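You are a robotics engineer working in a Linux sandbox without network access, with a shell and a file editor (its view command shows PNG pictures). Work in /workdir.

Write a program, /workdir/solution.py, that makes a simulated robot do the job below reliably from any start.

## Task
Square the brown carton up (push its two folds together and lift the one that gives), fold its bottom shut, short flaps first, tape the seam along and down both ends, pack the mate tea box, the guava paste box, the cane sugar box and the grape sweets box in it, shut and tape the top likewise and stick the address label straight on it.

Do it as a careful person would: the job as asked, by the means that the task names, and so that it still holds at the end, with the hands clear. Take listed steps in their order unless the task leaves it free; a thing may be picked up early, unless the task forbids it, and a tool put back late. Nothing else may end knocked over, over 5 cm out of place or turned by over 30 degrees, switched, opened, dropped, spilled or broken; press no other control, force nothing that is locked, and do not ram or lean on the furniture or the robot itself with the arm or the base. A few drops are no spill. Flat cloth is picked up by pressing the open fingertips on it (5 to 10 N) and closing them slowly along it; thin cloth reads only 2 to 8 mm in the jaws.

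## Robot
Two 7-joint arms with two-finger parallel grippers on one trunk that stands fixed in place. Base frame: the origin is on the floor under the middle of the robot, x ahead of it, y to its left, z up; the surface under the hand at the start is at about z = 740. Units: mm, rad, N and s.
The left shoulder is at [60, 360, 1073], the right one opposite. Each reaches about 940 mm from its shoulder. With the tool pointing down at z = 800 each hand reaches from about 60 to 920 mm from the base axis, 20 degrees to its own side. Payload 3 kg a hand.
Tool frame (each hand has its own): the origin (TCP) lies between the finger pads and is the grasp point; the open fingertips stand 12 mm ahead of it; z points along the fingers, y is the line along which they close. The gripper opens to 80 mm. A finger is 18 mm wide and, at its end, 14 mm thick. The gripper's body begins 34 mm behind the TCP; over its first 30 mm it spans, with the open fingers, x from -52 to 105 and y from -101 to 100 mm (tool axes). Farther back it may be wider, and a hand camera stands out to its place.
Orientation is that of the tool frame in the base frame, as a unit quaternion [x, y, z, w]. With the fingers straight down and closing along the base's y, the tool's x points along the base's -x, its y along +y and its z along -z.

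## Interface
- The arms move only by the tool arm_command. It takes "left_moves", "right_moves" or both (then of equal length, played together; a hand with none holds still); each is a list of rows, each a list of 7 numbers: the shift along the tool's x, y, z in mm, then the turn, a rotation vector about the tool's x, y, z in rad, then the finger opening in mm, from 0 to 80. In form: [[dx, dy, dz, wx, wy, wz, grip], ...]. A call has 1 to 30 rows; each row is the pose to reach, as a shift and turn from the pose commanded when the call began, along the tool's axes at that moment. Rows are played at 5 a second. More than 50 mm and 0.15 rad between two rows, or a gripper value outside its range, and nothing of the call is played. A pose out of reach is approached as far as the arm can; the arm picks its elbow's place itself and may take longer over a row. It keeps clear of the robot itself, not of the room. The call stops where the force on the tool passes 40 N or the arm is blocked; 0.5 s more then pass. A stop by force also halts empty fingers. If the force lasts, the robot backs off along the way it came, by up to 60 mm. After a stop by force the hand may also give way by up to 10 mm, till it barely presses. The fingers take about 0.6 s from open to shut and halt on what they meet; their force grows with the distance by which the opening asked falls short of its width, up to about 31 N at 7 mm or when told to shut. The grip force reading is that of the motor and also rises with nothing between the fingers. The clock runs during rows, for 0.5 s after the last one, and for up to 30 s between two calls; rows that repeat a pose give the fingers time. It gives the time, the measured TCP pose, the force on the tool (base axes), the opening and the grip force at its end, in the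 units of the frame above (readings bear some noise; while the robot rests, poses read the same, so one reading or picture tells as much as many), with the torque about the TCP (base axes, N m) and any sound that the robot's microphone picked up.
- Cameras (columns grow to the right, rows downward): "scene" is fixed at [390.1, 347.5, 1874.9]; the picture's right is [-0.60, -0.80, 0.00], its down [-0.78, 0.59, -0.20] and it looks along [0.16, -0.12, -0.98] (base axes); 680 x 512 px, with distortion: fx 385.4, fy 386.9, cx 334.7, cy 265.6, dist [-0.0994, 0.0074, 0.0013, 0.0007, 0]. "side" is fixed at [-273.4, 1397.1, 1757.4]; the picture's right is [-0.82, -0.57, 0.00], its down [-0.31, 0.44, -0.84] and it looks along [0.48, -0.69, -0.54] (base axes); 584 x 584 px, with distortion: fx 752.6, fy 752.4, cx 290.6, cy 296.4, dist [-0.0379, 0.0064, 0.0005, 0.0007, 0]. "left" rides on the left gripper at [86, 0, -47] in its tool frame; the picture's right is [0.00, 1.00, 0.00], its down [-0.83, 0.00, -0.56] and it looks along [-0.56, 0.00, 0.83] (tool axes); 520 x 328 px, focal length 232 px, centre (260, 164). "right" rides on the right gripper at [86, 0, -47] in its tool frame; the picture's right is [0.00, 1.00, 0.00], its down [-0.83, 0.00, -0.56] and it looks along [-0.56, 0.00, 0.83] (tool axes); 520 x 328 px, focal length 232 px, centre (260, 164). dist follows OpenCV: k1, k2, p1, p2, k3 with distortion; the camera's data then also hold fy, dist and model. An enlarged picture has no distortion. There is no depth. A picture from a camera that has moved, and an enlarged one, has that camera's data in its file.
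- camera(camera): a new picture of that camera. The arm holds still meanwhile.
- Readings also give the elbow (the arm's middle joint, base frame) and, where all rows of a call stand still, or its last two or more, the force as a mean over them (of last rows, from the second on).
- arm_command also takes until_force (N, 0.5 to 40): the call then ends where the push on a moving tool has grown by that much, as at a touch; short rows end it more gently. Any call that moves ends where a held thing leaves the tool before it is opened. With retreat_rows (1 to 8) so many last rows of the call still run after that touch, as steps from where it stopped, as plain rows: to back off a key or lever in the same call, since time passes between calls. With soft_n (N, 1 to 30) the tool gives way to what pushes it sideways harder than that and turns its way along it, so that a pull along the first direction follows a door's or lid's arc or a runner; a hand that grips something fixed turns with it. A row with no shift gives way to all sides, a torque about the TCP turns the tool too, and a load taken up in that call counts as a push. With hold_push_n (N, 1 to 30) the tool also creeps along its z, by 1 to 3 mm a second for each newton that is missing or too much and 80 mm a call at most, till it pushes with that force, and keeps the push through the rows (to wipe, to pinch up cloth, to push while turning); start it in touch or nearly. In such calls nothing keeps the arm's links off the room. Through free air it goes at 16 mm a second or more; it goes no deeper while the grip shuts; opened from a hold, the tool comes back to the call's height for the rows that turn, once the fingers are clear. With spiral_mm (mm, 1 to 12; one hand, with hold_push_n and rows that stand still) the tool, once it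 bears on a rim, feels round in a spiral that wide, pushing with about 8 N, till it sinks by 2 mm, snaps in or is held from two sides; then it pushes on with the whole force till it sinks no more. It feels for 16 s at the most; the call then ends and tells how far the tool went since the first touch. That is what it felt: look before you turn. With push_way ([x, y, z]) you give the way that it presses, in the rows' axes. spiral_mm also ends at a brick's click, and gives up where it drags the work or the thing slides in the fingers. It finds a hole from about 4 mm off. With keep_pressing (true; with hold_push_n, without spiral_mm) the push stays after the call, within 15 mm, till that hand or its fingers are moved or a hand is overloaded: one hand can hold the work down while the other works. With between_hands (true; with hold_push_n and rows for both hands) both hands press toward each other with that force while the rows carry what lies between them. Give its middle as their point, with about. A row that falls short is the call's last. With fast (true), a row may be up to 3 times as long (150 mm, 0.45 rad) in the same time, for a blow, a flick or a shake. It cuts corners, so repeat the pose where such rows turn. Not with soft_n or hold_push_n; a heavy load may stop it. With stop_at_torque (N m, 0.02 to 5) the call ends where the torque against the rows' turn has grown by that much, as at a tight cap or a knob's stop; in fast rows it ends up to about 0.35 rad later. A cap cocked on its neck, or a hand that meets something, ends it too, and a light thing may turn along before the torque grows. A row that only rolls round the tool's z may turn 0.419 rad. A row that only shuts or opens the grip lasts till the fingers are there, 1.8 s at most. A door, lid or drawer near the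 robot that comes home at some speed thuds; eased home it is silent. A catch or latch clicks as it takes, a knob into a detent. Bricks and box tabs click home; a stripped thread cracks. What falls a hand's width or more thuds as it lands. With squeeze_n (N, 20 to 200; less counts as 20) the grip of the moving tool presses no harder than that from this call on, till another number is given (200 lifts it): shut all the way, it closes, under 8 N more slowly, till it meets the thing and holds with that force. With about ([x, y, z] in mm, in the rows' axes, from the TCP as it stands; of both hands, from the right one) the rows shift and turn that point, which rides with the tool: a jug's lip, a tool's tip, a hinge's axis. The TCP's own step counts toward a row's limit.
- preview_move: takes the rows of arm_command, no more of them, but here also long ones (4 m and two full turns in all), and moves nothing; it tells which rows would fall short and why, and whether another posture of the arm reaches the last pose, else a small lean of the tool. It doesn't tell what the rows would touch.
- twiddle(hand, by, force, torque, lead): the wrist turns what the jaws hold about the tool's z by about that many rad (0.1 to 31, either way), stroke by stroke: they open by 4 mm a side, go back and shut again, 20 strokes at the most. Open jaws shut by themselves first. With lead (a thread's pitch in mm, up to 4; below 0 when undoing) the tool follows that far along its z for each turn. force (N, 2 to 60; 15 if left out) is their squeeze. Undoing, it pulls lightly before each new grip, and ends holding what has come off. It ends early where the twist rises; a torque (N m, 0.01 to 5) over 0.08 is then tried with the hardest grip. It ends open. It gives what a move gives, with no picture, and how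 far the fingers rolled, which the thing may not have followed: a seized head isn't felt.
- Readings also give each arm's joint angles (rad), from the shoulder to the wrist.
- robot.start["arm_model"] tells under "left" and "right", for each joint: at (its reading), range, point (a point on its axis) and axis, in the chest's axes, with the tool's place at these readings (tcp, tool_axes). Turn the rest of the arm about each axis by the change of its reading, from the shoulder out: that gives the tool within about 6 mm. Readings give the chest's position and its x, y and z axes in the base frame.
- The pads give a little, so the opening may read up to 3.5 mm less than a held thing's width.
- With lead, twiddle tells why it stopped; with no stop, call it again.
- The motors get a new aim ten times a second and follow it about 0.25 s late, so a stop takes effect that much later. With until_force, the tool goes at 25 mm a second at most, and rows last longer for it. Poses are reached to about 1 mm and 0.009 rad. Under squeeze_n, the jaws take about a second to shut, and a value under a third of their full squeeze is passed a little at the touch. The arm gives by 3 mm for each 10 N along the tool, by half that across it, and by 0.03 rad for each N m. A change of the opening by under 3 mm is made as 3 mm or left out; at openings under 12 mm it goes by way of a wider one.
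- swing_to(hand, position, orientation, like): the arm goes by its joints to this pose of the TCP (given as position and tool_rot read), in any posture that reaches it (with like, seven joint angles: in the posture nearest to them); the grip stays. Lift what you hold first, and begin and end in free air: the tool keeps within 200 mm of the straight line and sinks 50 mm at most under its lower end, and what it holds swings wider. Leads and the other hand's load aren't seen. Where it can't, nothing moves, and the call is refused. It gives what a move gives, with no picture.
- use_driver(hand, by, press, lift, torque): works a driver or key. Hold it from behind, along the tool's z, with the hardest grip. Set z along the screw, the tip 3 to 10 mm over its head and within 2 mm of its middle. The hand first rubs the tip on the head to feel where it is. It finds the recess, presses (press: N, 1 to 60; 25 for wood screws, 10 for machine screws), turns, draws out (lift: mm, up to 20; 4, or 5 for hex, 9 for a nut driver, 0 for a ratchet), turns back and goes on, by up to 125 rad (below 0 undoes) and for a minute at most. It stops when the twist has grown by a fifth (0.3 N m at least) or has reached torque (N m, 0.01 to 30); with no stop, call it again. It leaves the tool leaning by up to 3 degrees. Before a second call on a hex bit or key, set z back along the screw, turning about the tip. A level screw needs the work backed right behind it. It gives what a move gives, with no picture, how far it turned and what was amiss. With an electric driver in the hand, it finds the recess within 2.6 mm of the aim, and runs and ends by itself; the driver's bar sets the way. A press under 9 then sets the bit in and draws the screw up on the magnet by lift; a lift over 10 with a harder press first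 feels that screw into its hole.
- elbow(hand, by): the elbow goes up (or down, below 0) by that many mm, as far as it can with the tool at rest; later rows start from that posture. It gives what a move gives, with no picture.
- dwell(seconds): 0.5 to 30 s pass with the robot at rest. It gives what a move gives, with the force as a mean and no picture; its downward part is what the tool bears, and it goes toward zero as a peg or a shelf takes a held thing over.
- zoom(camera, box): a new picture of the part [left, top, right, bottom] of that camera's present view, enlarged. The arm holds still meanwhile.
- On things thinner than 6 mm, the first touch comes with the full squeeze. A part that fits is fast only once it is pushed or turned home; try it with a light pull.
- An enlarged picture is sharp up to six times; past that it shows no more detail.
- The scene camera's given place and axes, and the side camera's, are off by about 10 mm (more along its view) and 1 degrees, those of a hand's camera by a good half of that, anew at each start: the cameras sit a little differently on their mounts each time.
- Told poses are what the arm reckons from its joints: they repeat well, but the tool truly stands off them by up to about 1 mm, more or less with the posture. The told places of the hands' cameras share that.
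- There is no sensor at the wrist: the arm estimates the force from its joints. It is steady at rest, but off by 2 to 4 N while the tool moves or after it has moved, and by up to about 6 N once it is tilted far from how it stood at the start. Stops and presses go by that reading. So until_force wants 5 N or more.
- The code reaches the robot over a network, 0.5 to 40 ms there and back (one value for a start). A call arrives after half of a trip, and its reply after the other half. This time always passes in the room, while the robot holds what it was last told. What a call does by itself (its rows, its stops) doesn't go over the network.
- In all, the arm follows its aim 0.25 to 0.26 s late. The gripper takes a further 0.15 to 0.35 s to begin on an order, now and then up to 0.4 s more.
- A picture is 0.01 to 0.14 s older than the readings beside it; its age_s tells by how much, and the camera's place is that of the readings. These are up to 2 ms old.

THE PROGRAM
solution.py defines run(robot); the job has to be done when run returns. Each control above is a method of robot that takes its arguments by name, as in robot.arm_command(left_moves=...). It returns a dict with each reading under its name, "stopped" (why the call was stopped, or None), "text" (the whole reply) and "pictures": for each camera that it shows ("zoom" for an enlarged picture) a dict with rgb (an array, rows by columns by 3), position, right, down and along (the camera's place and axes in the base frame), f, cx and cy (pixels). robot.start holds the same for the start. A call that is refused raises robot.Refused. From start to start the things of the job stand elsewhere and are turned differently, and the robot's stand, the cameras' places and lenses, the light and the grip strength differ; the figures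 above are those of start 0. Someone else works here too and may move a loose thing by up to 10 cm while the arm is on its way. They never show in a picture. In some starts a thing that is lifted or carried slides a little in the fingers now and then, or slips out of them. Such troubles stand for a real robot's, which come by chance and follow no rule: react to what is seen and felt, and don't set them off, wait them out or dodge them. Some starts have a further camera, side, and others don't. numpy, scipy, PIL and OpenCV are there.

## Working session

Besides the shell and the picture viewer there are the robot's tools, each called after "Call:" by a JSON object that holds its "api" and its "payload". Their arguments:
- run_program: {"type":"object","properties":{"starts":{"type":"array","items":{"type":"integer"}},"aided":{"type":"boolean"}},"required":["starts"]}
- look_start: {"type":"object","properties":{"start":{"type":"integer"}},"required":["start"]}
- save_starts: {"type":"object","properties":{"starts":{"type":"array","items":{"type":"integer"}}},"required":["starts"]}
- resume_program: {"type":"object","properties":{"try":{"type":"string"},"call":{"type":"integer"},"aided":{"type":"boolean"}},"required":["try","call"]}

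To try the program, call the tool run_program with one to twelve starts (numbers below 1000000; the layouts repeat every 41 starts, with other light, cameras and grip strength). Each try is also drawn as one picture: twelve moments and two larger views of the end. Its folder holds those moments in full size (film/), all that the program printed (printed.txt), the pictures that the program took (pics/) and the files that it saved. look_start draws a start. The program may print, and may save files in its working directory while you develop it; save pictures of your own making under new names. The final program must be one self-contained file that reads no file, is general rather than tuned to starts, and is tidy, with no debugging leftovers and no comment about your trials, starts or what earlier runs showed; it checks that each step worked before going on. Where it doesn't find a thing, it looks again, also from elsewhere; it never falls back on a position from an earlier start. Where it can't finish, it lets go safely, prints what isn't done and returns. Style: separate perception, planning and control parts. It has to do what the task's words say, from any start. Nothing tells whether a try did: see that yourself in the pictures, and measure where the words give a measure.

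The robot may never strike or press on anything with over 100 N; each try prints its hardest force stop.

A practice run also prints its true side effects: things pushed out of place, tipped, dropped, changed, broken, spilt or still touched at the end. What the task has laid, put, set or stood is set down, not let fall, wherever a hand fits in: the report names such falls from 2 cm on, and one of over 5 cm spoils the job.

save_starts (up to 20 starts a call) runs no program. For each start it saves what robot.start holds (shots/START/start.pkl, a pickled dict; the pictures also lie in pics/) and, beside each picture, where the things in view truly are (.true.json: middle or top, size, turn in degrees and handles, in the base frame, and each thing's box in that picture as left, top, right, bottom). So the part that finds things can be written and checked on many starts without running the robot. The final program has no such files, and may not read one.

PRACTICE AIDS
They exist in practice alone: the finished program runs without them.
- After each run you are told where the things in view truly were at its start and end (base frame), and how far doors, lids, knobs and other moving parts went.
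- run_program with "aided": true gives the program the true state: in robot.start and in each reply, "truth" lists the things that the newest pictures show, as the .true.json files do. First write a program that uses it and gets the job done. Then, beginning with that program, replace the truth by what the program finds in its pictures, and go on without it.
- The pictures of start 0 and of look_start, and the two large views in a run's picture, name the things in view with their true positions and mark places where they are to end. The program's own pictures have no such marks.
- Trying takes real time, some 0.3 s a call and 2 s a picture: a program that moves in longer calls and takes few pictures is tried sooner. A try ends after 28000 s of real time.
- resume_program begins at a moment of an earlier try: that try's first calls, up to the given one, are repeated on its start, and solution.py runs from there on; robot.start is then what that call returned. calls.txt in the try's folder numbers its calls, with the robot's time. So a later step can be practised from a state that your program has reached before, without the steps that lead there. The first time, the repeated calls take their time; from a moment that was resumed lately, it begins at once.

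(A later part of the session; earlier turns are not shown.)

Call:
{"api": "run_program", "payload": {"starts": [11,8,15,16,17,18,19,21,22,23,24,25], "aided": true}}

```text
start 11: the program ran to its end; ended at 841 s after 522 calls; force stops 0; side effects: none; picture: runs/075_start11/film.png
truly, at the start (base frame, mm): brown carton middle [575.0, 123.0, 742.0], turned -64.0 degrees; mate tea box middle [499.0, 345.0, 759.0], turned -5.0 degrees; brown carton inside top [526.0, 99.0, 818.0], turned -64.0 degrees; guava paste box middle [463.0, 457.0, 757.0], turned 66.0 degrees; cane sugar box middle [643.0, 339.0, 755.0], turned 86.0 degrees; grape sweets box middle [656.0, 474.0, 756.0], turned -11.0 degrees; address label middle [541.0, -403.0, 815.0], turned -128.0 degrees; brown carton back bottom flap middle [551.0, -55.0, 751.0], turned to 0.0 degrees (shut 90.0, open 0.0); brown carton back wall middle [640.0, -12.0, 751.0], turned to 178.0 degrees (shut 90.0, open 0.0); brown carton front bottom flap middle [486.0, 80.0, 742.0], turned to 0.0 degrees (shut 90.0, open 0.0); brown carton left bottom flap middle [475.0, 113.0, 748.0], turned to 0.0 degrees (shut 90.0, open 0.0); brown carton back top flap middle [729.0, 31.0, 751.0], turned to 0.0 degrees (shut 90.0, open 0.0); brown carton left wall middle [560.0, 155.0, 748.0], turned to 2.0 degrees (shut 90.0, open 0.0); red tape gun middle [674.0, -223.0, 769.0], turned -4.0 degrees; brown carton front top flap middle [664.0, 166.0, 742.0], turned to 0.0 degrees (shut 90.0, open 0.0); table football ball middle [611.0, 579.0, 763.0], turned 173.0 degrees
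truly, at the end (base frame, mm): brown carton middle [652.0, 7.0, 802.0], turned -92.0 degrees; mate tea box middle [559.0, -67.0, 766.0], turned -7.0 degrees; brown carton inside top [575.0, 9.0, 748.0], turned -92.0 degrees; guava paste box middle [563.0, 19.0, 762.0], turned -2.0 degrees; cane sugar box middle [562.0, 9.0, 794.0], turned -2.0 degrees; grape sweets box middle [563.0, 8.0, 825.0], turned -2.0 degrees; address label middle [539.0, 18.0, 865.0], turned -2.0 degrees; label feeder middle [562.0, -419.0, 777.0], turned -128.0 degrees; table football ball middle [611.0, 579.0, 763.0], turned 173.0 degrees; small wooden dish middle [615.0, 584.0, 754.0], turned -101.0 degrees
truly, parts that move: brown carton back bottom flap turns from 90 (shut) to 0 (open) degrees: 0 at the start, -2.4 to 90.4 on the way, 90 at the end; brown carton back wall turns from 90 (shut) to 0 (open) degrees: 178 at the start, 45 to 178 on the way, 88.8 at the end; brown carton front bottom flap turns from 90 (shut) to 0 (open) degrees: 0 at the start, -0.8 to 90.4 on the way, 90 at the end; brown carton left bottom flap turns from 90 (shut) to 0 (open) degrees: 0 at the start, 0 to 150.9 on the way, 89.7 at the end; brown carton back top flap turns from 90 (shut) to 0 (open) degrees: 0 at the start, -92.9 to 90.4 on the way, 90.4 at the end; brown carton left wall turns from 90 (shut) to 0 (open) degrees: 2 at the start, 2 to 135 on the way, 91.2 at the end; brown carton front top flap turns from 90 (shut) to 0 (open) degrees: 0 at the start, -91.8 to 90.4 on the way, 90.4 at the end; brown carton left top flap turns from 90 (shut) to 0 (open) degrees: 0 at the start, 0 to 152.5 on the way, 92.4 at the end
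Done.

start 8: the program ran to its end; ended at 890 s after 549 calls; force stops 4, the hardest at 48 N; side effects: none; picture: runs/075_start8/film.png
truly, at the start (base frame, mm): brown carton middle [712.0, 32.0, 742.0], turned -121.0 degrees; mate tea box middle [703.0, 255.0, 759.0], turned 170.0 degrees; brown carton inside top [665.0, 60.0, 818.0], turned -121.0 degrees; guava paste box middle [570.0, 312.0, 757.0], turned 174.0 degrees; cane sugar box middle [865.0, 261.0, 755.0], turned 145.0 degrees; grape sweets box middle [896.0, 387.0, 756.0], turned -46.0 degrees; address label middle [632.0, -485.0, 815.0], turned -84.0 degrees; brown carton right bottom flap middle [536.0, -79.0, 744.0], turned to -0.0 degrees (shut 90.0, open 0.0); brown carton back wall middle [636.0, -97.0, 751.0], turned to 178.0 degrees (shut 90.0, open 0.0); brown carton back bottom flap middle [551.0, -46.0, 751.0], turned to 0.0 degrees (shut 90.0, open 0.0); brown carton back top flap middle [720.0, -148.0, 751.0], turned to 0.0 degrees (shut 90.0, open 0.0); red tape gun middle [692.0, -325.0, 769.0], turned -1.0 degrees; table football ball middle [688.0, 374.0, 763.0], turned -167.0 degrees; small wooden dish middle [691.0, 380.0, 754.0], turned -81.0 degrees; brown carton front bottom flap middle [627.0, 82.0, 742.0], turned to 0.0 degrees (shut 90.0, open 0.0); brown carton left wall middle [730.0, 62.0, 748.0], turned to 2.0 degrees (shut 90.0, open 0.0)
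truly, at the end (base frame, mm): brown carton middle [666.0, 12.0, 802.0], turned -92.0 degrees; mate tea box middle [573.0, -63.0, 766.0], turned 173.0 degrees; brown carton inside top [590.0, 14.0, 748.0], turned -92.0 degrees; guava paste box middle [580.0, 24.0, 762.0], turned 179.0 degrees; cane sugar box middle [578.0, 13.0, 794.0], turned -2.0 degrees; grape sweets box middle [578.0, 12.0, 825.0], turned 179.0 degrees; address label middle [556.0, 10.0, 865.0], turned -2.0 degrees; label feeder middle [657.0, -482.0, 777.0], turned -84.0 degrees
truly, parts that move: brown carton right bottom flap turns from 90 (shut) to 0 (open) degrees: -0 at the start, -0 to 150.8 on the way, 89.9 at the end; brown carton back wall turns from 90 (shut) to 0 (open) degrees: 178 at the start, 45 to 178 on the way, 90.5 at the end; brown carton back bottom flap turns from 90 (shut) to 0 (open) degrees: 0 at the start, -10.2 to 90.4 on the way, 90 at the end; brown carton back top flap turns from 90 (shut) to 0 (open) degrees: 0 at the start, -93 to 90.6 on the way, 90.5 at the end; brown carton front bottom flap turns from 90 (shut) to 0 (open) degrees: 0 at the start, -10.4 to 90.6 on the way, 90 at the end; brown carton left wall turns from 90 (shut) to 0 (open) degrees: 2 at the start, 2 to 135 on the way, 89.5 at the end; brown carton right wall turns from 90 (shut) to 0 (open) degrees: 2 at the start, 2 to 135 on the way, 89.5 at the end; brown carton right top flap turns from 90 (shut) to 0 (open) degrees: -0 at the start, -0 to 151.2 on the way, 93.5 at the end
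shutting the bottom: stopped in row 17 (left hand): the force on the tool passed its limit at 43 N (the readings are from after the stop) (hand on the other arm); the commanded pose is now the measured one
Done.

start 15: the program ran to its end; ended at 821 s after 511 calls; force stops 0; side effects: none; picture: runs/075_start15/film.png
truly, at the start (base frame, mm): brown carton middle [575.0, 55.0, 742.0], turned -90.0 degrees; mate tea box middle [453.0, 259.0, 759.0], turned -174.0 degrees; brown carton inside top [520.0, 55.0, 818.0], turned -90.0 degrees; guava paste box middle [458.0, 420.0, 757.0], turned -1.0 degrees; cane sugar box middle [689.0, 222.0, 755.0], turned -25.0 degrees; grape sweets box middle [649.0, 392.0, 756.0], turned 112.0 degrees; address label middle [565.0, -470.0, 815.0], turned -90.0 degrees; brown carton back bottom flap middle [476.0, -95.0, 751.0], turned to 0.0 degrees (shut 90.0, open 0.0); brown carton back wall middle [575.0, -95.0, 751.0], turned to 178.0 degrees (shut 90.0, open 0.0); brown carton back top flap middle [674.0, -95.0, 751.0], turned to 0.0 degrees (shut 90.0, open 0.0); brown carton front bottom flap middle [476.0, 55.0, 742.0], turned to 0.0 degrees (shut 90.0, open 0.0); brown carton left bottom flap middle [480.0, 90.0, 748.0], turned to 0.0 degrees (shut 90.0, open 0.0); brown carton left wall middle [575.0, 90.0, 748.0], turned to 2.0 degrees (shut 90.0, open 0.0); red tape gun middle [613.0, -318.0, 769.0], turned 5.0 degrees; table football ball middle [557.0, 454.0, 763.0], turned -176.0 degrees; brown carton front top flap middle [674.0, 55.0, 742.0], turned to 0.0 degrees (shut 90.0, open 0.0)
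truly, at the end (base frame, mm): brown carton middle [650.0, -30.0, 802.0], turned -95.0 degrees; mate tea box middle [557.0, -98.0, 766.0], turned 169.0 degrees; brown carton inside top [574.0, -23.0, 748.0], turned -95.0 degrees; guava paste box middle [563.0, -11.0, 762.0], turned -5.0 degrees; cane sugar box middle [564.0, -22.0, 794.0], turned -6.0 degrees; grape sweets box middle [561.0, -22.0, 825.0], turned -5.0 degrees; address label middle [537.0, -11.0, 865.0], turned -5.0 degrees; label feeder middle [591.0, -470.0, 777.0], turned -90.0 degrees; table football ball middle [557.0, 454.0, 763.0], turned -176.0 degrees; small wooden dish middle [560.0, 460.0, 754.0], turned -90.0 degrees
truly, parts that move: brown carton back bottom flap turns from 90 (shut) to 0 (open) degrees: 0 at the start, -2.4 to 90.4 on the way, 90 at the end; brown carton back wall turns from 90 (shut) to 0 (open) degrees: 178 at the start, 45 to 178 on the way, 89 at the end; brown carton back top flap turns from 90 (shut) to 0 (open) degrees: 0 at the start, -93.4 to 90.8 on the way, 90.7 at the end; brown carton front bottom flap turns from 90 (shut) to 0 (open) degrees: 0 at the start, -1.4 to 90.5 on the way, 90 at the end; brown carton left bottom flap turns from 90 (shut) to 0 (open) degrees: 0 at the start, 0 to 151.3 on the way, 89.7 at the end; brown carton left wall turns from 90 (shut) to 0 (open) degrees: 2 at the start, 2 to 135 on the way, 91 at the end; brown carton front top flap turns from 90 (shut) to 0 (open) degrees: 0 at the start, -92.2 to 90.4 on the way, 90.4 at the end; brown carton right wall turns from 90 (shut) to 0 (open) degrees: 2 at the start, 2 to 135 on the way, 91 at the end
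Done.

start 16: the program ran to its end; ended at 882 s after 549 calls; force stops 1, the hardest at 40 N; side effects: none; picture: runs/075_start16/film.png
truly, at the start (base frame, mm): brown carton middle [648.0, 44.0, 742.0], turned -86.0 degrees; mate tea box middle [509.0, 296.0, 759.0], turned 91.0 degrees; brown carton inside top [593.0, 40.0, 818.0], turned -86.0 degrees; guava paste box middle [609.0, 353.0, 757.0], turned -148.0 degrees; cane sugar box middle [662.0, 242.0, 755.0], turned -34.0 degrees; grape sweets box middle [801.0, 319.0, 756.0], turned 175.0 degrees; address label middle [563.0, -521.0, 815.0], turned -64.0 degrees; brown carton back bottom flap middle [560.0, -113.0, 751.0], turned to 0.0 degrees (shut 90.0, open 0.0); brown carton right bottom flap middle [566.0, -147.0, 744.0], turned to -0.0 degrees (shut 90.0, open 0.0); brown carton back wall middle [659.0, -106.0, 751.0], turned to 178.0 degrees (shut 90.0, open 0.0); brown carton right wall middle [661.0, -141.0, 744.0], turned to 2.0 degrees (shut 90.0, open 0.0); table football ball middle [568.0, 467.0, 763.0], turned -142.0 degrees; small wooden dish middle [567.0, 473.0, 754.0], turned -56.0 degrees; red tape gun middle [702.0, -305.0, 769.0], turned 18.0 degrees; brown carton front bottom flap middle [549.0, 37.0, 742.0], turned to 0.0 degrees (shut 90.0, open 0.0); brown carton back top flap middle [757.0, -99.0, 751.0], turned to 0.0 degrees (shut 90.0, open 0.0)
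truly, at the end (base frame, mm): brown carton middle [651.0, 8.0, 802.0], turned -90.0 degrees; mate tea box middle [558.0, -70.0, 766.0], turned -4.0 degrees; brown carton inside top [574.0, 8.0, 748.0], turned -90.0 degrees; guava paste box middle [562.0, 16.0, 762.0], turned 0.0 degrees; cane sugar box middle [562.0, 6.0, 794.0], turned 0.0 degrees; grape sweets box middle [561.0, 5.0, 825.0], turned -1.0 degrees; address label middle [538.0, 16.0, 865.0], turned 0.0 degrees; label feeder middle [586.0, -510.0, 777.0], turned -64.0 degrees; table football ball middle [568.0, 467.0, 763.0], turned -142.0 degrees; small wooden dish middle [567.0, 473.0, 754.0], turned -56.0 degrees
truly, parts that move: brown carton back bottom flap turns from 90 (shut) to 0 (open) degrees: 0 at the start, -2.4 to 90.4 on the way, 90 at the end; brown carton right bottom flap turns from 90 (shut) to 0 (open) degrees: -0 at the start, -0 to 154.1 on the way, 89.7 at the end; brown carton back wall turns from 90 (shut) to 0 (open) degrees: 178 at the start, 45 to 178 on the way, 90.7 at the end; brown carton right wall turns from 90 (shut) to 0 (open) degrees: 2 at the start, 2 to 135 on the way, 89.3 at the end; brown carton front bottom flap turns from 90 (shut) to 0 (open) degrees: 0 at the start, 0 to 90.6 on the way, 90 at the end; brown carton back top flap turns from 90 (shut) to 0 (open) degrees: 0 at the start, -92.8 to 90.5 on the way, 90.4 at the end; brown carton left wall turns from 90 (shut) to 0 (open) degrees: 2 at the start, 2 to 135 on the way, 89.3 at the end; brown carton left bottom flap turns from 90 (shut) to 0 (open) degrees: 0 at the start, 0 to 149.8 on the way, 89.7 at the end
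Done.

start 17: the program ran to its end; ended at 845 s after 536 calls; force stops 0; side effects: parcel label is still touched; picture: runs/075_start17/film.png
truly, at the start (base frame, mm): brown carton middle [583.0, 137.0, 742.0], turned -69.0 degrees; mate tea box middle [472.0, 337.0, 759.0], turned -120.0 degrees; brown carton inside top [532.0, 117.0, 818.0], turned -69.0 degrees; guava paste box middle [569.0, 474.0, 757.0], turned -3.0 degrees; cane sugar box middle [706.0, 370.0, 755.0], turned -81.0 degrees; grape sweets box middle [587.0, 372.0, 756.0], turned -127.0 degrees; address label middle [547.0, -380.0, 815.0], turned -103.0 degrees; brown carton back bottom flap middle [546.0, -39.0, 751.0], turned to 0.0 degrees (shut 90.0, open 0.0); brown carton back wall middle [638.0, -3.0, 751.0], turned to 178.0 degrees (shut 90.0, open 0.0); brown carton front bottom flap middle [491.0, 101.0, 742.0], turned to 0.0 degrees (shut 90.0, open 0.0); brown carton left bottom flap middle [482.0, 135.0, 748.0], turned to 0.0 degrees (shut 90.0, open 0.0); brown carton left wall middle [571.0, 169.0, 748.0], turned to 2.0 degrees (shut 90.0, open 0.0); brown carton back top flap middle [730.0, 33.0, 751.0], turned to 0.0 degrees (shut 90.0, open 0.0); table football ball middle [498.0, 577.0, 763.0], turned -174.0 degrees; red tape gun middle [699.0, -218.0, 769.0], turned -3.0 degrees; small wooden dish middle [501.0, 583.0, 754.0], turned -88.0 degrees
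truly, at the end (base frame, mm): brown carton middle [654.0, -1.0, 802.0], turned -92.0 degrees; mate tea box middle [562.0, -70.0, 766.0], turned 174.0 degrees; brown carton inside top [578.0, 1.0, 748.0], turned -92.0 degrees; guava paste box middle [566.0, 8.0, 762.0], turned -1.0 degrees; cane sugar box middle [565.0, -2.0, 794.0], turned 179.0 degrees; grape sweets box middle [565.0, -3.0, 825.0], turned -1.0 degrees; address label middle [525.0, -375.0, 1479.0], turned -104.0 degrees
truly, parts that move: brown carton back bottom flap turns from 90 (shut) to 0 (open) degrees: 0 at the start, -2.4 to 90.3 on the way, 90 at the end; brown carton back wall turns from 90 (shut) to 0 (open) degrees: 178 at the start, 45 to 178 on the way, 91 at the end; brown carton front bottom flap turns from 90 (shut) to 0 (open) degrees: 0 at the start, 0 to 90.4 on the way, 90 at the end; brown carton left bottom flap turns from 90 (shut) to 0 (open) degrees: 0 at the start, 0 to 148.6 on the way, 89.7 at the end; brown carton left wall turns from 90 (shut) to 0 (open) degrees: 2 at the start, 2 to 135 on the way, 89 at the end; brown carton back top flap turns from 90 (shut) to 0 (open) degrees: 0 at the start, -92.9 to 90.5 on the way, 90.5 at the end; brown carton left top flap turns from 90 (shut) to 0 (open) degrees: 0 at the start, -0.1 to 149.8 on the way, 92.1 at the end; brown carton front top flap turns from 90 (shut) to 0 (open) degrees: 0 at the start, -91.8 to 90.4 on the way, 90.4 at the end
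sticking the label on: the right arm finds no way to its work
sticking the label on: the right arm finds no way to its work
sticking the label on: the right arm finds no way to its work
sticking the label on: the right arm finds no way to its work
sticking the label on: the right arm finds no way to its work
sticking the label on: the right arm finds no way to its work
sticking the label on: the right arm finds no way to its work
sticking the label on: the right arm finds no way to its work
Not done: sticking the label on

start 18: the program ran to its end; ended at 848 s after 512 calls; force stops 1, the hardest at 40 N; side effects: none; picture: runs/075_start18/film.png
truly, at the start (base frame, mm): brown carton middle [575.0, 5.0, 742.0], turned -90.0 degrees; mate tea box middle [464.0, 188.0, 759.0], turned -33.0 degrees; brown carton inside top [520.0, 5.0, 818.0], turned -90.0 degrees; guava paste box middle [495.0, 300.0, 757.0], turned -4.0 degrees; cane sugar box middle [615.0, 183.0, 755.0], turned 164.0 degrees; grape sweets box middle [725.0, 310.0, 756.0], turned 93.0 degrees; address label middle [565.0, -520.0, 815.0], turned -90.0 degrees; brown carton back bottom flap middle [476.0, -145.0, 751.0], turned to 0.0 degrees (shut 90.0, open 0.0); brown carton back wall middle [575.0, -145.0, 751.0], turned to 178.0 degrees (shut 90.0, open 0.0); brown carton right bottom flap middle [480.0, -180.0, 744.0], turned to -0.0 degrees (shut 90.0, open 0.0); brown carton right wall middle [575.0, -180.0, 744.0], turned to 2.0 degrees (shut 90.0, open 0.0); brown carton front bottom flap middle [476.0, 5.0, 742.0], turned to 0.0 degrees (shut 90.0, open 0.0); brown carton back top flap middle [674.0, -145.0, 751.0], turned to 0.0 degrees (shut 90.0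, open 0.0); brown carton left bottom flap middle [480.0, 40.0, 748.0], turned to 0.0 degrees (shut 90.0, open 0.0); brown carton right top flap middle [670.0, -180.0, 744.0], turned to -0.0 degrees (shut 90.0, open 0.0); brown carton left wall middle [575.0, 40.0, 748.0], turned to 2.0 degrees (shut 90.0, open 0.0)
truly, at the end (base frame, mm): brown carton middle [633.0, -82.0, 802.0], turned -101.0 degrees; mate tea box middle [525.0, -138.0, 766.0], turned -16.0 degrees; brown carton inside top [558.0, -67.0, 748.0], turned -101.0 degrees; guava paste box middle [549.0, -55.0, 762.0], turned -11.0 degrees; cane sugar box middle [547.0, -66.0, 794.0], turned 168.0 degrees; grape sweets box middle [545.0, -66.0, 825.0], turned -11.0 degrees; address label middle [525.0, -53.0, 865.0], turned -11.0 degrees; label feeder middle [591.0, -520.0, 777.0], turned -90.0 degrees; table football ball middle [557.0, 404.0, 763.0], turned -176.0 degrees; small wooden dish middle [560.0, 410.0, 754.0], turned -90.0 degrees
truly, parts that move: brown carton back bottom flap turns from 90 (shut) to 0 (open) degrees: 0 at the start, -2.2 to 90.3 on the way, 90 at the end; brown carton back wall turns from 90 (shut) to 0 (open) degrees: 178 at the start, 45 to 178 on the way, 88.7 at the end; brown carton right bottom flap turns from 90 (shut) to 0 (open) degrees: -0 at the start, -0 to 146.9 on the way, 89.7 at the end; brown carton right wall turns from 90 (shut) to 0 (open) degrees: 2 at the start, 2 to 135 on the way, 91.3 at the end; brown carton front bottom flap turns from 90 (shut) to 0 (open) degrees: 0 at the start, -1.3 to 90.4 on the way, 90 at the end; brown carton back top flap turns from 90 (shut) to 0 (open) degrees: 0 at the start, -92.4 to 90.4 on the way, 90.4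 at the end; brown carton left bottom flap turns from 90 (shut) to 0 (open) degrees: 0 at the start, 0 to 153.4 on the way, 89.7 at the end; brown carton right top flap turns from 90 (shut) to 0 (open) degrees: -0 at the start, -0 to 149 on the way, 91.1 at the end
Done.

start 19: the program ran to its end; ended at 975 s after 672 calls; force stops 0; side effects: parcel label is still touched; picture: runs/075_start19/film.png
truly, at the start (base frame, mm): brown carton middle [661.0, 43.0, 742.0], turned -72.0 degrees; mate tea box middle [535.0, 243.0, 759.0], turned -3.0 degrees; brown carton inside top [610.0, 26.0, 818.0], turned -72.0 degrees; guava paste box middle [512.0, 332.0, 757.0], turned -10.0 degrees; cane sugar box middle [747.0, 223.0, 755.0], turned 165.0 degrees; grape sweets box middle [706.0, 342.0, 756.0], turned 4.0 degrees; address label middle [504.0, -484.0, 815.0], turned -90.0 degrees; table football ball middle [642.0, 430.0, 763.0], turned 161.0 degrees; small wooden dish middle [647.0, 434.0, 754.0], turned -113.0 degrees; brown carton back bottom flap middle [615.0, -130.0, 751.0], turned to 0.0 degrees (shut 90.0, open 0.0); brown carton right bottom flap middle [630.0, -162.0, 744.0], turned to -0.0 degrees (shut 90.0, open 0.0); brown carton back wall middle [709.0, -99.0, 751.0], turned to 178.0 degrees (shut 90.0, open 0.0); red tape gun middle [726.0, -286.0, 769.0], turned 14.0 degrees; brown carton right wall middle [720.0, -132.0, 744.0], turned to 2.0 degrees (shut 90.0, open 0.0); brown carton front bottom flap middle [568.0, 12.0, 742.0], turned to 0.0 degrees (shut 90.0, open 0.0); brown carton left bottom flap middle [560.0, 47.0, 748.0], turned to 0.0 degrees (shut 90.0, open 0.0)
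truly, at the end (base frame, mm): brown carton middle [649.0, -24.0, 802.0], turned -94.0 degrees; mate tea box middle [551.0, -92.0, 766.0], turned -11.0 degrees; brown carton inside top [572.0, -18.0, 748.0], turned -94.0 degrees; guava paste box middle [562.0, -4.0, 762.0], turned -5.0 degrees; cane sugar box middle [559.0, -16.0, 794.0], turned 175.0 degrees; grape sweets box middle [558.0, -16.0, 825.0], turned -5.0 degrees; address label middle [539.0, -481.0, 1213.0], turned 4.0 degrees; brown carton left top flap middle [577.0, 57.0, 856.0], turned to 94.4 degrees (shut 90.0, open 0.0); brown carton back top flap middle [534.0, -12.0, 863.0], turned to 90.5 degrees (shut 90.0, open 0.0); brown carton front top flap middle [611.0, -21.0, 863.0], turned to 90.4 degrees (shut 90.0, open 0.0); brown carton left wall middle [581.0, 95.0, 802.0], turned to 91.2 degrees (shut 90.0, open 0.0); brown carton right top flap middle [567.0, -90.0, 858.0], turned to 92.3 degrees (shut 90.0, open 0.0)
truly, parts that move: brown carton back bottom flap turns from 90 (shut) to 0 (open) degrees: 0 at the start, -2.4 to 90.4 on the way, 90 at the end; brown carton right bottom flap turns from 90 (shut) to 0 (open) degrees: -0 at the start, -0 to 152.7 on the way, 89.7 at the end; brown carton back wall turns from 90 (shut) to 0 (open) degrees: 178 at the start, 45 to 178 on the way, 88.8 at the end; brown carton right wall turns from 90 (shut) to 0 (open) degrees: 2 at the start, 2 to 135 on the way, 91.2 at the end; brown carton front bottom flap turns from 90 (shut) to 0 (open) degrees: 0 at the start, -1.2 to 90.5 on the way, 90 at the end; brown carton left bottom flap turns from 90 (shut) to 0 (open) degrees: 0 at the start, 0 to 151.1 on the way, 89.7 at the end; brown carton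 left top flap turns from 90 (shut) to 0 (open) degrees: 0 at the start, 0 to 152.7 on the way, 94.4 at the end; brown carton left wall turns from 90 (shut) to 0 (open) degrees: 2 at the start, 2 to 135 on the way, 91.2 at the end
sticking the label on: the label is not on the carton
sticking the label on: the label is not to be seen
sticking the label on: the label is not to be seen
sticking the label on: the label is not to be seen
sticking the label on: the label is not to be seen
sticking the label on: the label is not to be seen
sticking the label on: the label is not to be seen
sticking the label on: the label is not to be seen
Not done: sticking the label on

start 21: the program ran to its end; ended at 845 s after 526 calls; force stops 0; side effects: none; picture: runs/075_start21/film.png
truly, at the start (base frame, mm): brown carton middle [632.0, 59.0, 742.0], turned -119.0 degrees; mate tea box middle [480.0, 236.0, 759.0], turned 3.0 degrees; brown carton inside top [585.0, 86.0, 818.0], turned -119.0 degrees; guava paste box middle [456.0, 372.0, 757.0], turned 85.0 degrees; cane sugar box middle [646.0, 265.0, 755.0], turned -31.0 degrees; grape sweets box middle [739.0, 371.0, 756.0], turned -24.0 degrees; address label middle [530.0, -500.0, 815.0], turned -78.0 degrees; table football ball middle [590.0, 405.0, 763.0], turned -178.0 degrees; small wooden dish middle [593.0, 411.0, 754.0], turned -92.0 degrees; brown carton back bottom flap middle [474.0, -24.0, 751.0], turned to 0.0 degrees (shut 90.0, open 0.0); brown carton right bottom flap middle [460.0, -57.0, 744.0], turned to -0.0 degrees (shut 90.0, open 0.0); brown carton left bottom flap middle [566.0, 136.0, 748.0], turned to 0.0 degrees (shut 90.0, open 0.0); brown carton back wall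 middle [560.0, -72.0, 751.0], turned to 178.0 degrees (shut 90.0, open 0.0); brown carton right wall middle [543.0, -103.0, 744.0], turned to 2.0 degrees (shut 90.0, open 0.0); brown carton front bottom flap middle [546.0, 107.0, 742.0], turned to 0.0 degrees (shut 90.0, open 0.0); brown carton left wall middle [649.0, 90.0, 748.0], turned to 2.0 degrees (shut 90.0, open 0.0)
truly, at the end (base frame, mm): brown carton middle [651.0, -29.0, 802.0], turned -94.0 degrees; mate tea box middle [552.0, -97.0, 766.0], turned -10.0 degrees; brown carton inside top [575.0, -23.0, 748.0], turned -94.0 degrees; guava paste box middle [566.0, -12.0, 762.0], turned -5.0 degrees; cane sugar box middle [562.0, -21.0, 794.0], turned -5.0 degrees; grape sweets box middle [563.0, -22.0, 825.0], turned -4.0 degrees; address label middle [541.0, -13.0, 865.0], turned -5.0 degrees; label feeder middle [555.0, -494.0, 777.0], turned -78.0 degrees; table football ball middle [590.0, 405.0, 763.0], turned -178.0 degrees; small wooden dish middle [593.0, 411.0, 754.0], turned -92.0 degrees
truly, parts that move: brown carton back bottom flap turns from 90 (shut) to 0 (open) degrees: 0 at the start, -2.4 to 90.4 on the way, 90 at the end; brown carton right bottom flap turns from 90 (shut) to 0 (open) degrees: -0 at the start, -0 to 156 on the way, 89.7 at the end; brown carton left bottom flap turns from 90 (shut) to 0 (open) degrees: 0 at the start, 0 to 147.2 on the way, 89.7 at the end; brown carton back wall turns from 90 (shut) to 0 (open) degrees: 178 at the start, 45 to 178 on the way, 88.2 at the end; brown carton right wall turns from 90 (shut) to 0 (open) degrees: 2 at the start, 2 to 135 on the way, 91.8 at the end; brown carton front bottom flap turns from 90 (shut) to 0 (open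) degrees: 0 at the start, -0.4 to 90.5 on the way, 90 at the end; brown carton left wall turns from 90 (shut) to 0 (open) degrees: 2 at the start, 2 to 135 on the way, 91.8 at the end; brown carton right top flap turns from 90 (shut) to 0 (open) degrees: -0 at the start, -0 to 151.5 on the way, 91.6 at the end
laying the carton down: the carton seems to have been moved
Done.

start 22: the program ran to its end; ended at 856 s after 526 calls; force stops 1, the hardest at 47 N; side effects: none; picture: runs/075_start22/film.png
truly, at the start (base frame, mm): brown carton middle [597.0, -3.0, 742.0], turned -90.0 degrees; mate tea box middle [624.0, 194.0, 759.0], turned 86.0 degrees; brown carton inside top [542.0, -3.0, 818.0], turned -90.0 degrees; guava paste box middle [456.0, 304.0, 757.0], turned 95.0 degrees; cane sugar box middle [719.0, 182.0, 755.0], turned -127.0 degrees; grape sweets box middle [575.0, 313.0, 756.0], turned -178.0 degrees; address label middle [601.0, -542.0, 815.0], turned -112.0 degrees; red tape gun middle [625.0, -335.0, 769.0], turned 14.0 degrees; brown carton back wall middle [597.0, -153.0, 751.0], turned to 178.0 degrees (shut 90.0, open 0.0); brown carton back bottom flap middle [498.0, -153.0, 751.0], turned to 0.0 degrees (shut 90.0, open 0.0); brown carton back top flap middle [696.0, -153.0, 751.0], turned to 0.0 degrees (shut 90.0, open 0.0); table football ball middle [469.0, 416.0, 763.0], turned 165.0 degrees; small wooden dish middle [474.0, 420.0, 754.0], turned -108.0 degrees; brown carton front bottom flap middle [498.0, -3.0, 742.0], turned to 0.0 degrees (shut 90.0, open 0.0); brown carton front top flap middle [696.0, -3.0, 742.0], turned to 0.0 degrees (shut 90.0, open 0.0); brown carton left wall middle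 [597.0, 32.0, 748.0], turned to 2.0 degrees (shut 90.0, open 0.0)
truly, at the end (base frame, mm): brown carton middle [651.0, -46.0, 802.0], turned -96.0 degrees; mate tea box middle [548.0, -111.0, 766.0], turned 167.0 degrees; brown carton inside top [575.0, -38.0, 748.0], turned -96.0 degrees; guava paste box middle [564.0, -27.0, 760.0], turned -7.0 degrees; cane sugar box middle [562.0, -36.0, 792.0], turned -6.0 degrees; grape sweets box middle [563.0, -36.0, 823.0], turned -6.0 degrees; address label middle [542.0, -27.0, 865.0], turned -7.0 degrees; table football ball middle [469.0, 416.0, 763.0], turned 165.0 degrees; label feeder middle [625.0, -552.0, 777.0], turned -112.0 degrees; small wooden dish middle [474.0, 420.0, 754.0], turned -108.0 degrees
truly, parts that move: brown carton back wall turns from 90 (shut) to 0 (open) degrees: 178 at the start, 45 to 178 on the way, 89.3 at the end; brown carton back bottom flap turns from 90 (shut) to 0 (open) degrees: 0 at the start, -7.7 to 90.5 on the way, 90 at the end; brown carton back top flap turns from 90 (shut) to 0 (open) degrees: 0 at the start, -93 to 90.6 on the way, 90.5 at the end; brown carton front bottom flap turns from 90 (shut) to 0 (open) degrees: 0 at the start, -6.4 to 90.7 on the way, 90 at the end; brown carton front top flap turns from 90 (shut) to 0 (open) degrees: 0 at the start, -91.1 to 90.5 on the way, 90.4 at the end; brown carton left wall turns from 90 (shut) to 0 (open) degrees: 2 at the start, 2 to 135 on the way, 90.7 at the end; brown carton right wall turns from 90 (shut) to 0 (open) degrees: 2 at the start, 2 to 135 on the way, 90.7 at the end; brown carton left bottom flap turns from 90 (shut) to 0 (open) degrees: 0 at the start, 0 to 152.2 on the way, 89.7 at the end
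Done.

start 23: the program ran to its end; ended at 872 s after 537 calls; force stops 0; side effects: none; picture: runs/075_start23/film.png
truly, at the start (base frame, mm): brown carton middle [620.0, 89.0, 742.0], turned -65.0 degrees; mate tea box middle [622.0, 297.0, 759.0], turned -8.0 degrees; brown carton inside top [570.0, 66.0, 818.0], turned -65.0 degrees; guava paste box middle [737.0, 494.0, 757.0], turned -93.0 degrees; cane sugar box middle [785.0, 269.0, 755.0], turned 90.0 degrees; grape sweets box middle [764.0, 387.0, 756.0], turned -170.0 degrees; address label middle [658.0, -459.0, 815.0], turned -125.0 degrees; brown carton back bottom flap middle [594.0, -88.0, 751.0], turned to 0.0 degrees (shut 90.0, open 0.0); brown carton back wall middle [683.0, -46.0, 751.0], turned to 178.0 degrees (shut 90.0, open 0.0); red tape gun middle [662.0, -260.0, 769.0], turned 2.0 degrees; brown carton back top flap middle [773.0, -5.0, 751.0], turned to 0.0 degrees (shut 90.0, open 0.0); brown carton front bottom flap middle [530.0, 48.0, 742.0], turned to 0.0 degrees (shut 90.0, open 0.0); table football ball middle [611.0, 530.0, 763.0], turned 155.0 degrees; small wooden dish middle [617.0, 533.0, 754.0], turned -119.0 degrees; brown carton left bottom flap middle [519.0, 81.0, 748.0], turned to 0.0 degrees (shut 90.0, open 0.0); brown carton left wall middle [605.0, 121.0, 748.0], turned to 2.0 degrees (shut 90.0, open 0.0)
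truly, at the end (base frame, mm): brown carton middle [653.0, 8.0, 802.0], turned -91.0 degrees; mate tea box middle [563.0, -69.0, 766.0], turned -4.0 degrees; brown carton inside top [577.0, 10.0, 748.0], turned -91.0 degrees; guava paste box middle [566.0, 19.0, 762.0], turned -2.0 degrees; cane sugar box middle [565.0, 8.0, 794.0], turned -1.0 degrees; grape sweets box middle [564.0, 8.0, 825.0], turned -1.0 degrees; address label middle [543.0, 17.0, 865.0], turned -1.0 degrees; table football ball middle [611.0, 530.0, 763.0], turned 155.0 degrees; small wooden dish middle [617.0, 533.0, 754.0], turned -119.0 degrees; label feeder middle [680.0, -474.0, 777.0], turned -125.0 degrees
truly, parts that move: brown carton back bottom flap turns from 90 (shut) to 0 (open) degrees: 0 at the start, -2.2 to 90.3 on the way, 90 at the end; brown carton back wall turns from 90 (shut) to 0 (open) degrees: 178 at the start, 45 to 178 on the way, 90 at the end; brown carton back top flap turns from 90 (shut) to 0 (open) degrees: 0 at the start, -91.8 to 90.4 on the way, 90.4 at the end; brown carton front bottom flap turns from 90 (shut) to 0 (open) degrees: 0 at the start, 0 to 90.5 on the way, 90 at the end; brown carton left bottom flap turns from 90 (shut) to 0 (open) degrees: 0 at the start, 0 to 153.8 on the way, 89.7 at the end; brown carton left wall turns from 90 (shut) to 0 (open) degrees: 2 at the start, 2 to 135 on the way, 90 at the end; brown carton left top flap turns from 90 (shut) to 0 (open) degrees: 0 at the start, 0 to 151.1 on the way, 91.4 at the end; brown carton front top flap turns from 90 (shut) to 0 (open) degrees: 0 at the start, -91.5 to 90.4 on the way, 90.4 at the end
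Done.

start 24: the program ran to its end; ended at 1006 s after 636 calls; force stops 0; side effects: none; picture: runs/075_start24/film.png
truly, at the start (base frame, mm): brown carton middle [619.0, 142.0, 742.0], turned -99.0 degrees; mate tea box middle [457.0, 338.0, 759.0], turned 39.0 degrees; brown carton inside top [565.0, 151.0, 818.0], turned -99.0 degrees; guava paste box middle [495.0, 450.0, 757.0], turned -4.0 degrees; cane sugar box middle [722.0, 307.0, 755.0], turned 4.0 degrees; grape sweets box middle [687.0, 489.0, 756.0], turned -55.0 degrees; address label middle [565.0, -370.0, 815.0], turned -90.0 degrees; brown carton back bottom flap middle [498.0, 10.0, 751.0], turned to 0.0 degrees (shut 90.0, open 0.0); brown carton back wall middle [596.0, -6.0, 751.0], turned to 178.0 degrees (shut 90.0, open 0.0); table football ball middle [557.0, 554.0, 763.0], turned -176.0 degrees; red tape gun middle [614.0, -218.0, 769.0], turned 5.0 degrees; brown carton back top flap middle [693.0, -21.0, 751.0], turned to 0.0 degrees (shut 90.0, open 0.0); small wooden dish middle [560.0, 560.0, 754.0], turned -90.0 degrees; brown carton front bottom flap middle [522.0, 158.0, 742.0], turned to 0.0 degrees (shut 90.0, open 0.0); brown carton left bottom flap middle [531.0, 192.0, 748.0], turned to 0.0 degrees (shut 90.0, open 0.0); brown carton left wall middle [625.0, 177.0, 748.0], turned to 2.0 degrees (shut 90.0, open 0.0)
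truly, at the end (base frame, mm): brown carton middle [647.0, 16.0, 802.0], turned -88.0 degrees; mate tea box middle [561.0, -65.0, 766.0], turned -3.0 degrees; brown carton inside top [571.0, 12.0, 748.0], turned -88.0 degrees; guava paste box middle [562.0, 23.0, 762.0], turned 2.0 degrees; cane sugar box middle [559.0, 10.0, 793.0], turned -177.0 degrees; grape sweets box middle [558.0, 9.0, 825.0], turned -178.0 degrees; address label middle [536.0, 19.0, 865.0], turned 2.0 degrees; table football ball middle [557.0, 554.0, 763.0], turned -176.0 degrees; small wooden dish middle [560.0, 560.0, 754.0], turned -90.0 degrees; label feeder middle [591.0, -370.0, 777.0], turned -90.0 degrees
truly, parts that move: brown carton back bottom flap turns from 90 (shut) to 0 (open) degrees: 0 at the start, -2.6 to 90.4 on the way, 90 at the end; brown carton back wall turns from 90 (shut) to 0 (open) degrees: 178 at the start, 45 to 178 on the way, 89.9 at the end; brown carton back top flap turns from 90 (shut) to 0 (open) degrees: 0 at the start, -93.5 to 90.5 on the way, 90.5 at the end; brown carton front bottom flap turns from 90 (shut) to 0 (open) degrees: 0 at the start, -0.8 to 90.4 on the way, 90 at the end; brown carton left bottom flap turns from 90 (shut) to 0 (open) degrees: 0 at the start, 0 to 149.2 on the way, 89.7 at the end; brown carton left wall turns from 90 (shut) to 0 (open) degrees: 2 at the start, 2 to 135 on the way, 90.1 at the end; brown carton left top flap turns from 90 (shut) to 0 (open) degrees: 0 at the start, -0.1 to 152 on the way, 93.2 at the end; brown carton front top flap turns from 90 (shut) to 0 (open) degrees: 0 at the start, -92 to 90.5 on the way, 90.5 at the end
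packing the mate tea box: the mate tea box seems to have been moved
sticking the label on: the right arm finds no way to its work
sticking the label on: the right arm finds no way to its work
Done.

start 25: the program ran to its end; ended at 835 s after 523 calls; force stops 0; side effects: none; picture: runs/075_start25/film.png
truly, at the start (base frame, mm): brown carton middle [549.0, 59.0, 742.0], turned -97.0 degrees; mate tea box middle [519.0, 248.0, 759.0], turned 63.0 degrees; brown carton inside top [495.0, 65.0, 818.0], turned -97.0 degrees; guava paste box middle [500.0, 370.0, 757.0], turned 3.0 degrees; cane sugar box middle [661.0, 282.0, 755.0], turned -17.0 degrees; grape sweets box middle [676.0, 390.0, 756.0], turned 163.0 degrees; address label middle [629.0, -498.0, 815.0], turned -69.0 degrees; brown carton right top flap middle [622.0, -136.0, 744.0], turned to -0.0 degrees (shut 90.0, open 0.0); red tape gun middle [641.0, -282.0, 769.0], turned 18.0 degrees; brown carton back top flap middle [630.0, -102.0, 751.0], turned to 0.0 degrees (shut 90.0, open 0.0); brown carton right wall middle [527.0, -125.0, 744.0], turned to 2.0 degrees (shut 90.0, open 0.0); brown carton back wall middle [531.0, -90.0, 751.0], turned to 178.0 degrees (shut 90.0, open 0.0); brown carton right bottom flap middle [433.0, -113.0, 744.0], turned to -0.0 degrees (shut 90.0, open 0.0); brown carton back bottom flap middle [433.0, -78.0, 751.0], turned to 0.0 degrees (shut 90.0, open 0.0); table football ball middle [541.0, 499.0, 763.0], turned 162.0 degrees; small wooden dish middle [546.0, 503.0, 754.0], turned -112.0 degrees
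truly, at the end (base frame, mm): brown carton middle [652.0, 9.0, 802.0], turned -92.0 degrees; mate tea box middle [563.0, -68.0, 766.0], turned -5.0 degrees; brown carton inside top [575.0, 11.0, 748.0], turned -92.0 degrees; guava paste box middle [564.0, 21.0, 762.0], turned 0.0 degrees; cane sugar box middle [564.0, 10.0, 794.0], turned -1.0 degrees; grape sweets box middle [564.0, 10.0, 825.0], turned 179.0 degrees; address label middle [541.0, 23.0, 865.0], turned -1.0 degrees; table football ball middle [541.0, 499.0, 763.0], turned 162.0 degrees; small wooden dish middle [546.0, 503.0, 754.0], turned -112.0 degrees; label feeder middle [653.0, -489.0, 777.0], turned -69.0 degrees
truly, parts that move: brown carton right top flap turns from 90 (shut) to 0 (open) degrees: -0 at the start, -0 to 149.8 on the way, 91.5 at the end; brown carton back top flap turns from 90 (shut) to 0 (open) degrees: 0 at the start, -92.6 to 90.5 on the way, 90.4 at the end; brown carton right wall turns from 90 (shut) to 0 (open) degrees: 2 at the start, 2 to 135 on the way, 90.8 at the end; brown carton back wall turns from 90 (shut) to 0 (open) degrees: 178 at the start, 45 to 178 on the way, 89.2 at the end; brown carton right bottom flap turns from 90 (shut) to 0 (open) degrees: -0 at the start, -0 to 152.3 on the way, 89.7 at the end; brown carton back bottom flap turns from 90 (shut) to 0 (open) degrees: 0 at the start, -2.3 to 90.4 on the way, 90 at the end; brown carton left top flap turns from 90 (shut) to 0 (open) degrees: 0 at the start, 0 to 152.5 on the way, 92.2 at the end; brown carton left wall turns from 90 (shut) to 0 (open) degrees: 2 at the start, 2 to 135 on the way, 90.8 at the end
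Done.
```

```bash
cd /workdir; cat /tmp/fk_all.txt | sed 's/\[tap...:r j5 0.0\]//g; s/\[stilab:swing with load 0.0\]//' | awk 'NF>7'; for s in 17 24; do echo "--- $s"; awk '/^== 16/{f=1} f' runs/075_start$s/log.txt | sed -E 's/\| C.*//' | grep -v "cam \|carton\|sync" | head -32 | cut -c1-260; done
```

```text
1 spot [590.  30.] t744 sw7 cpu26  [paccansug:l stretch 0.5]  
4 spot [575.  30.] t752 sw6 cpu57  [laydow:r gap 0.8] 
6 spot [575.  15.] t743 sw4 cpu86  [pacmattea:l gap 1.6] [paccansug:l stretch 0.5]
11 spot [575.  15.] t742 sw4 cpu29 [squ:l gap 1.0]  
13 spot [575.   0.] t753 sw8 cpu33 [squ:l gap 1.0] 
17 spot [575.  30.] t742 sw5 cpu30 [squ:l gap 1.0]  
23 spot [575.  15.] t763 sw5 cpu32  [pacguapas:l stretch 0.5] 
26 spot [635.  30.] t737 sw3 cpu28  [tapbot:r stretch 0.6] [taptop:r stretch 0.6]
27 spot [545.  60.] t760 sw8 cpu35  [stilab:r j5 0.0] 
36 spot [575.  60.] t750 sw4 cpu37  [stilab:r j4 0.0]
40 spot [635.  30.] t754 sw5 cpu31 [squ:l gap 1.0]  
--- 17
== 16 sticking the label on (after call 459)
   locate white [428.3 -14.7 114. ] score 0.05 sup 0.08/57 grape sweets box err[-136.7  -11.7] 25.0
   find_label_on -> None
#461 754s look_from/travel R[ 519 -486 1130] F[ 2.2  0.2 -0.2] w80 q[ 0.7 -0.4 -0.8  2.2 -0.4  1.2 -1.6] 
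   locate white [ 546.5 -382.2  166.3] score 0.91 sup 1.00/378 address label err[-0.5 -2.2] -0.7
#464 757s park/travel L[ 439  570 1128] F[-0.6  0.8 -2.3] w80 q[-0.6 -0.4  0.1  2.3  0.   1.2 -2.1] 
#465 761s swing/swing swing_to R[ 464 -363  969] F[ 0.6 -0.5 -1.5] w80 q[ 2.4  0.4 -2.   2.8  1.9 -0.   0.4] 
#466 763s peel_label/travel R[ 464 -362  969] F[-0.7  0.9 -2.1] w30 q[ 2.4  0.4 -2.   2.8  1.9 -0.   0.4] 
#467 764s peel_label/travel R[ 465 -363  868] F[-0.4 -0.5 -0.9] w30 q[ 1.8  0.8 -1.3  2.7  2.4  0.4  0.1] 
   locate white [ 546.3 -381.6  -13.7] score 0.00 sup 0.62/438 address label err[-0.7 -1.6] -0.7
#469 765s label/peel_label R[ 486 -367  841] F[-0.1 -0.7  0.2] w30 
#470 768s label/peel_label R[ 506 -372  845] F[ 0.1 -0.5 -2.9] w30 
#471 770s peel_label/grip R[ 506 -372  845] F[-0.2 -0.5 -2.8] w0 
#472 774s label/peel_label R[ 496 -370  979] F[ 0.1  0.2 -3.2] w0 
#473 776s travel/rise R[ 496 -370 1167] F[ 0.1 -0.6 -2. ] w0 
#473 REFUSED swing_to it found no way there; nothing moved
#473 REFUSED swing_to it found no way there; nothing moved
   SETBACK the right arm finds no way to its work
#474 778s _run_module_as_main/stand_back L[ 439  570 1169] F[-0.4  1.1 -3.6] w80 
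#475 780s _run_module_as_main/stand_back R[ 496 -370 1207] F[ 0.5  0.  -3.5] w0 
#477 783s look_from/travel L[ 558  190 1130] F[ 0.2  0.9 -1.2] w80 q[-0.3 -0.1  0.6  2.   0.   1.2 -1.3] 
== 16 sticking the label on (after call 478)
   locate white [424.2 -81.5 119.3] score 0.07 sup 0.14/35 mate tea box err[-137.8  -11.5] 35.3
   find_label_on -> None
#478 REFUSED swing_to it found no way there; nothing moved
#479 786s travel/swing L[ 520  499 1130] F[-0.3  2.1 -2.4] w80 q[-0.5 -0.3  0.3  2.2 -0.   1.2 -1.9] 
#479 REFUSED swing_to it found no way there; nothing moved
   SETBACK the right arm finds no way to its work
#480 788s _run_module_as_main/stand_back L[ 521  500 1170] F[ 0.1  1.  -2.9] w80 
#481 790s _run_module_as_main/stand_back R[ 496 -370 1247] F[ 0.3 -0.4 -3.3] w0 
#483 792s look_from/travel L[ 559  188 1129] F[ 0.7  1.4 -1.8] w80 q[-0.3 -0.1  0.6  2.  -0.   1.2 -1.2] 
== 16 sticking the label on (after call 484)
--- 24
== 16 sticking the label on (after call 563)
   locate white [431.4 -68.6  62.8] score 0.11 sup 0.07/48 mate tea box err[-129.6   -3.6] -24.2
   find_label_on -> None
#565 897s look_from/travel R[ 539 -470 1132] F[-0.9  1.2 -0.2] w80 q[-1.  -0.3  0.7  2.2  0.1  1.2 -1.9] 
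   locate white [ 566.2 -369.3    0.3] score 0.84 sup 0.98/371 address label err[1.2 0.7] 0.3
#568 900s park/travel L[ 439  570 1130] F[0.5 0.2 0.7] w80 q[-0.5 -0.4  0.   2.3  0.   1.2 -2.1] 
#569 907s swing/swing swing_to R[ 482 -369 1167] F[-0.9  1.4 -0.2] w80 q[ 2.3  1.  -2.4  2.7  1.1  0.9  0.8] 
#570 909s peel_label/travel R[ 482 -369 1167] F[-0.9  1.3 -0.3] w30 q[ 2.2  1.  -2.4  2.7  1.1  0.9  0.8] 
#571 911s peel_label/travel R[ 482 -369  868] F[-1.2 -0.7 -0.3] w30 q[ 1.7  0.7 -1.4  2.7  2.3  0.5 -0.2] 
   locate white [ 565.3 -370.6   -0.1] score 0.00 sup 0.95/666 address label err[ 0.3 -0.6] -0.1
#573 913s label/peel_label R[ 503 -369  841] F[-1.8  0.   0.2] w30 
#574 916s label/peel_label R[ 524 -370  844] F[-1.4  0.4 -0.4] w30 
#575 918s peel_label/grip R[ 524 -370  844] F[-1.5  0.6 -0.2] w0 
#576 922s label/peel_label R[ 514 -370  979] F[-3.2  0.5 -0.4] w0 
#577 925s travel/rise R[ 515 -369 1167] F[-1.2 -0.8 -0.8] w0 
#577 REFUSED swing_to it found no way there; nothing moved
#577 REFUSED swing_to it found no way there; nothing moved
   SETBACK the right arm finds no way to its work
#578 926s _run_module_as_main/stand_back L[ 439  570 1170] F[-0.7  0.7 -0.1] w80 
#579 928s _run_module_as_main/stand_back R[ 514 -369 1207] F[-0.3 -1.4 -1.7] w0 
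#581 930s look_from/travel L[ 551  203 1130] F[-0.6 -0.9  0.1] w80 q[-0.2 -0.1  0.5  2.1  0.   1.2 -1.3] 
== 16 sticking the label on (after call 582)
   locate white [423.  -55.9 118.1] score 0.18 sup 0.05/16 mate tea box err[-138.     9.1] 31.1
   find_label_on -> None
#582 REFUSED swing_to it found no way there; nothing moved
#583 933s travel/swing L[ 520  500 1131] F[-0.2 -1.2  0.3] w80 q[-0.5 -0.3  0.2  2.2 -0.   1.2 -1.9] 
#583 REFUSED swing_to it found no way there; nothing moved
   SETBACK the right arm finds no way to its work
#584 934s _run_module_as_main/stand_back L[ 519  500 1170] F[ 1.2 -1.3 -0.6] w80 
#585 936s _run_module_as_main/stand_back R[ 514 -369 1247] F[-1.7 -0.4 -1.3] w0 
#587 939s look_from/travel L[ 552  204 1130] F[-1.3  0.   0.5] w80 q[-0.2 -0.1  0.6  2.1  0.   1.2 -1.3] 
== 16 sticking the label on (after call 588)
```

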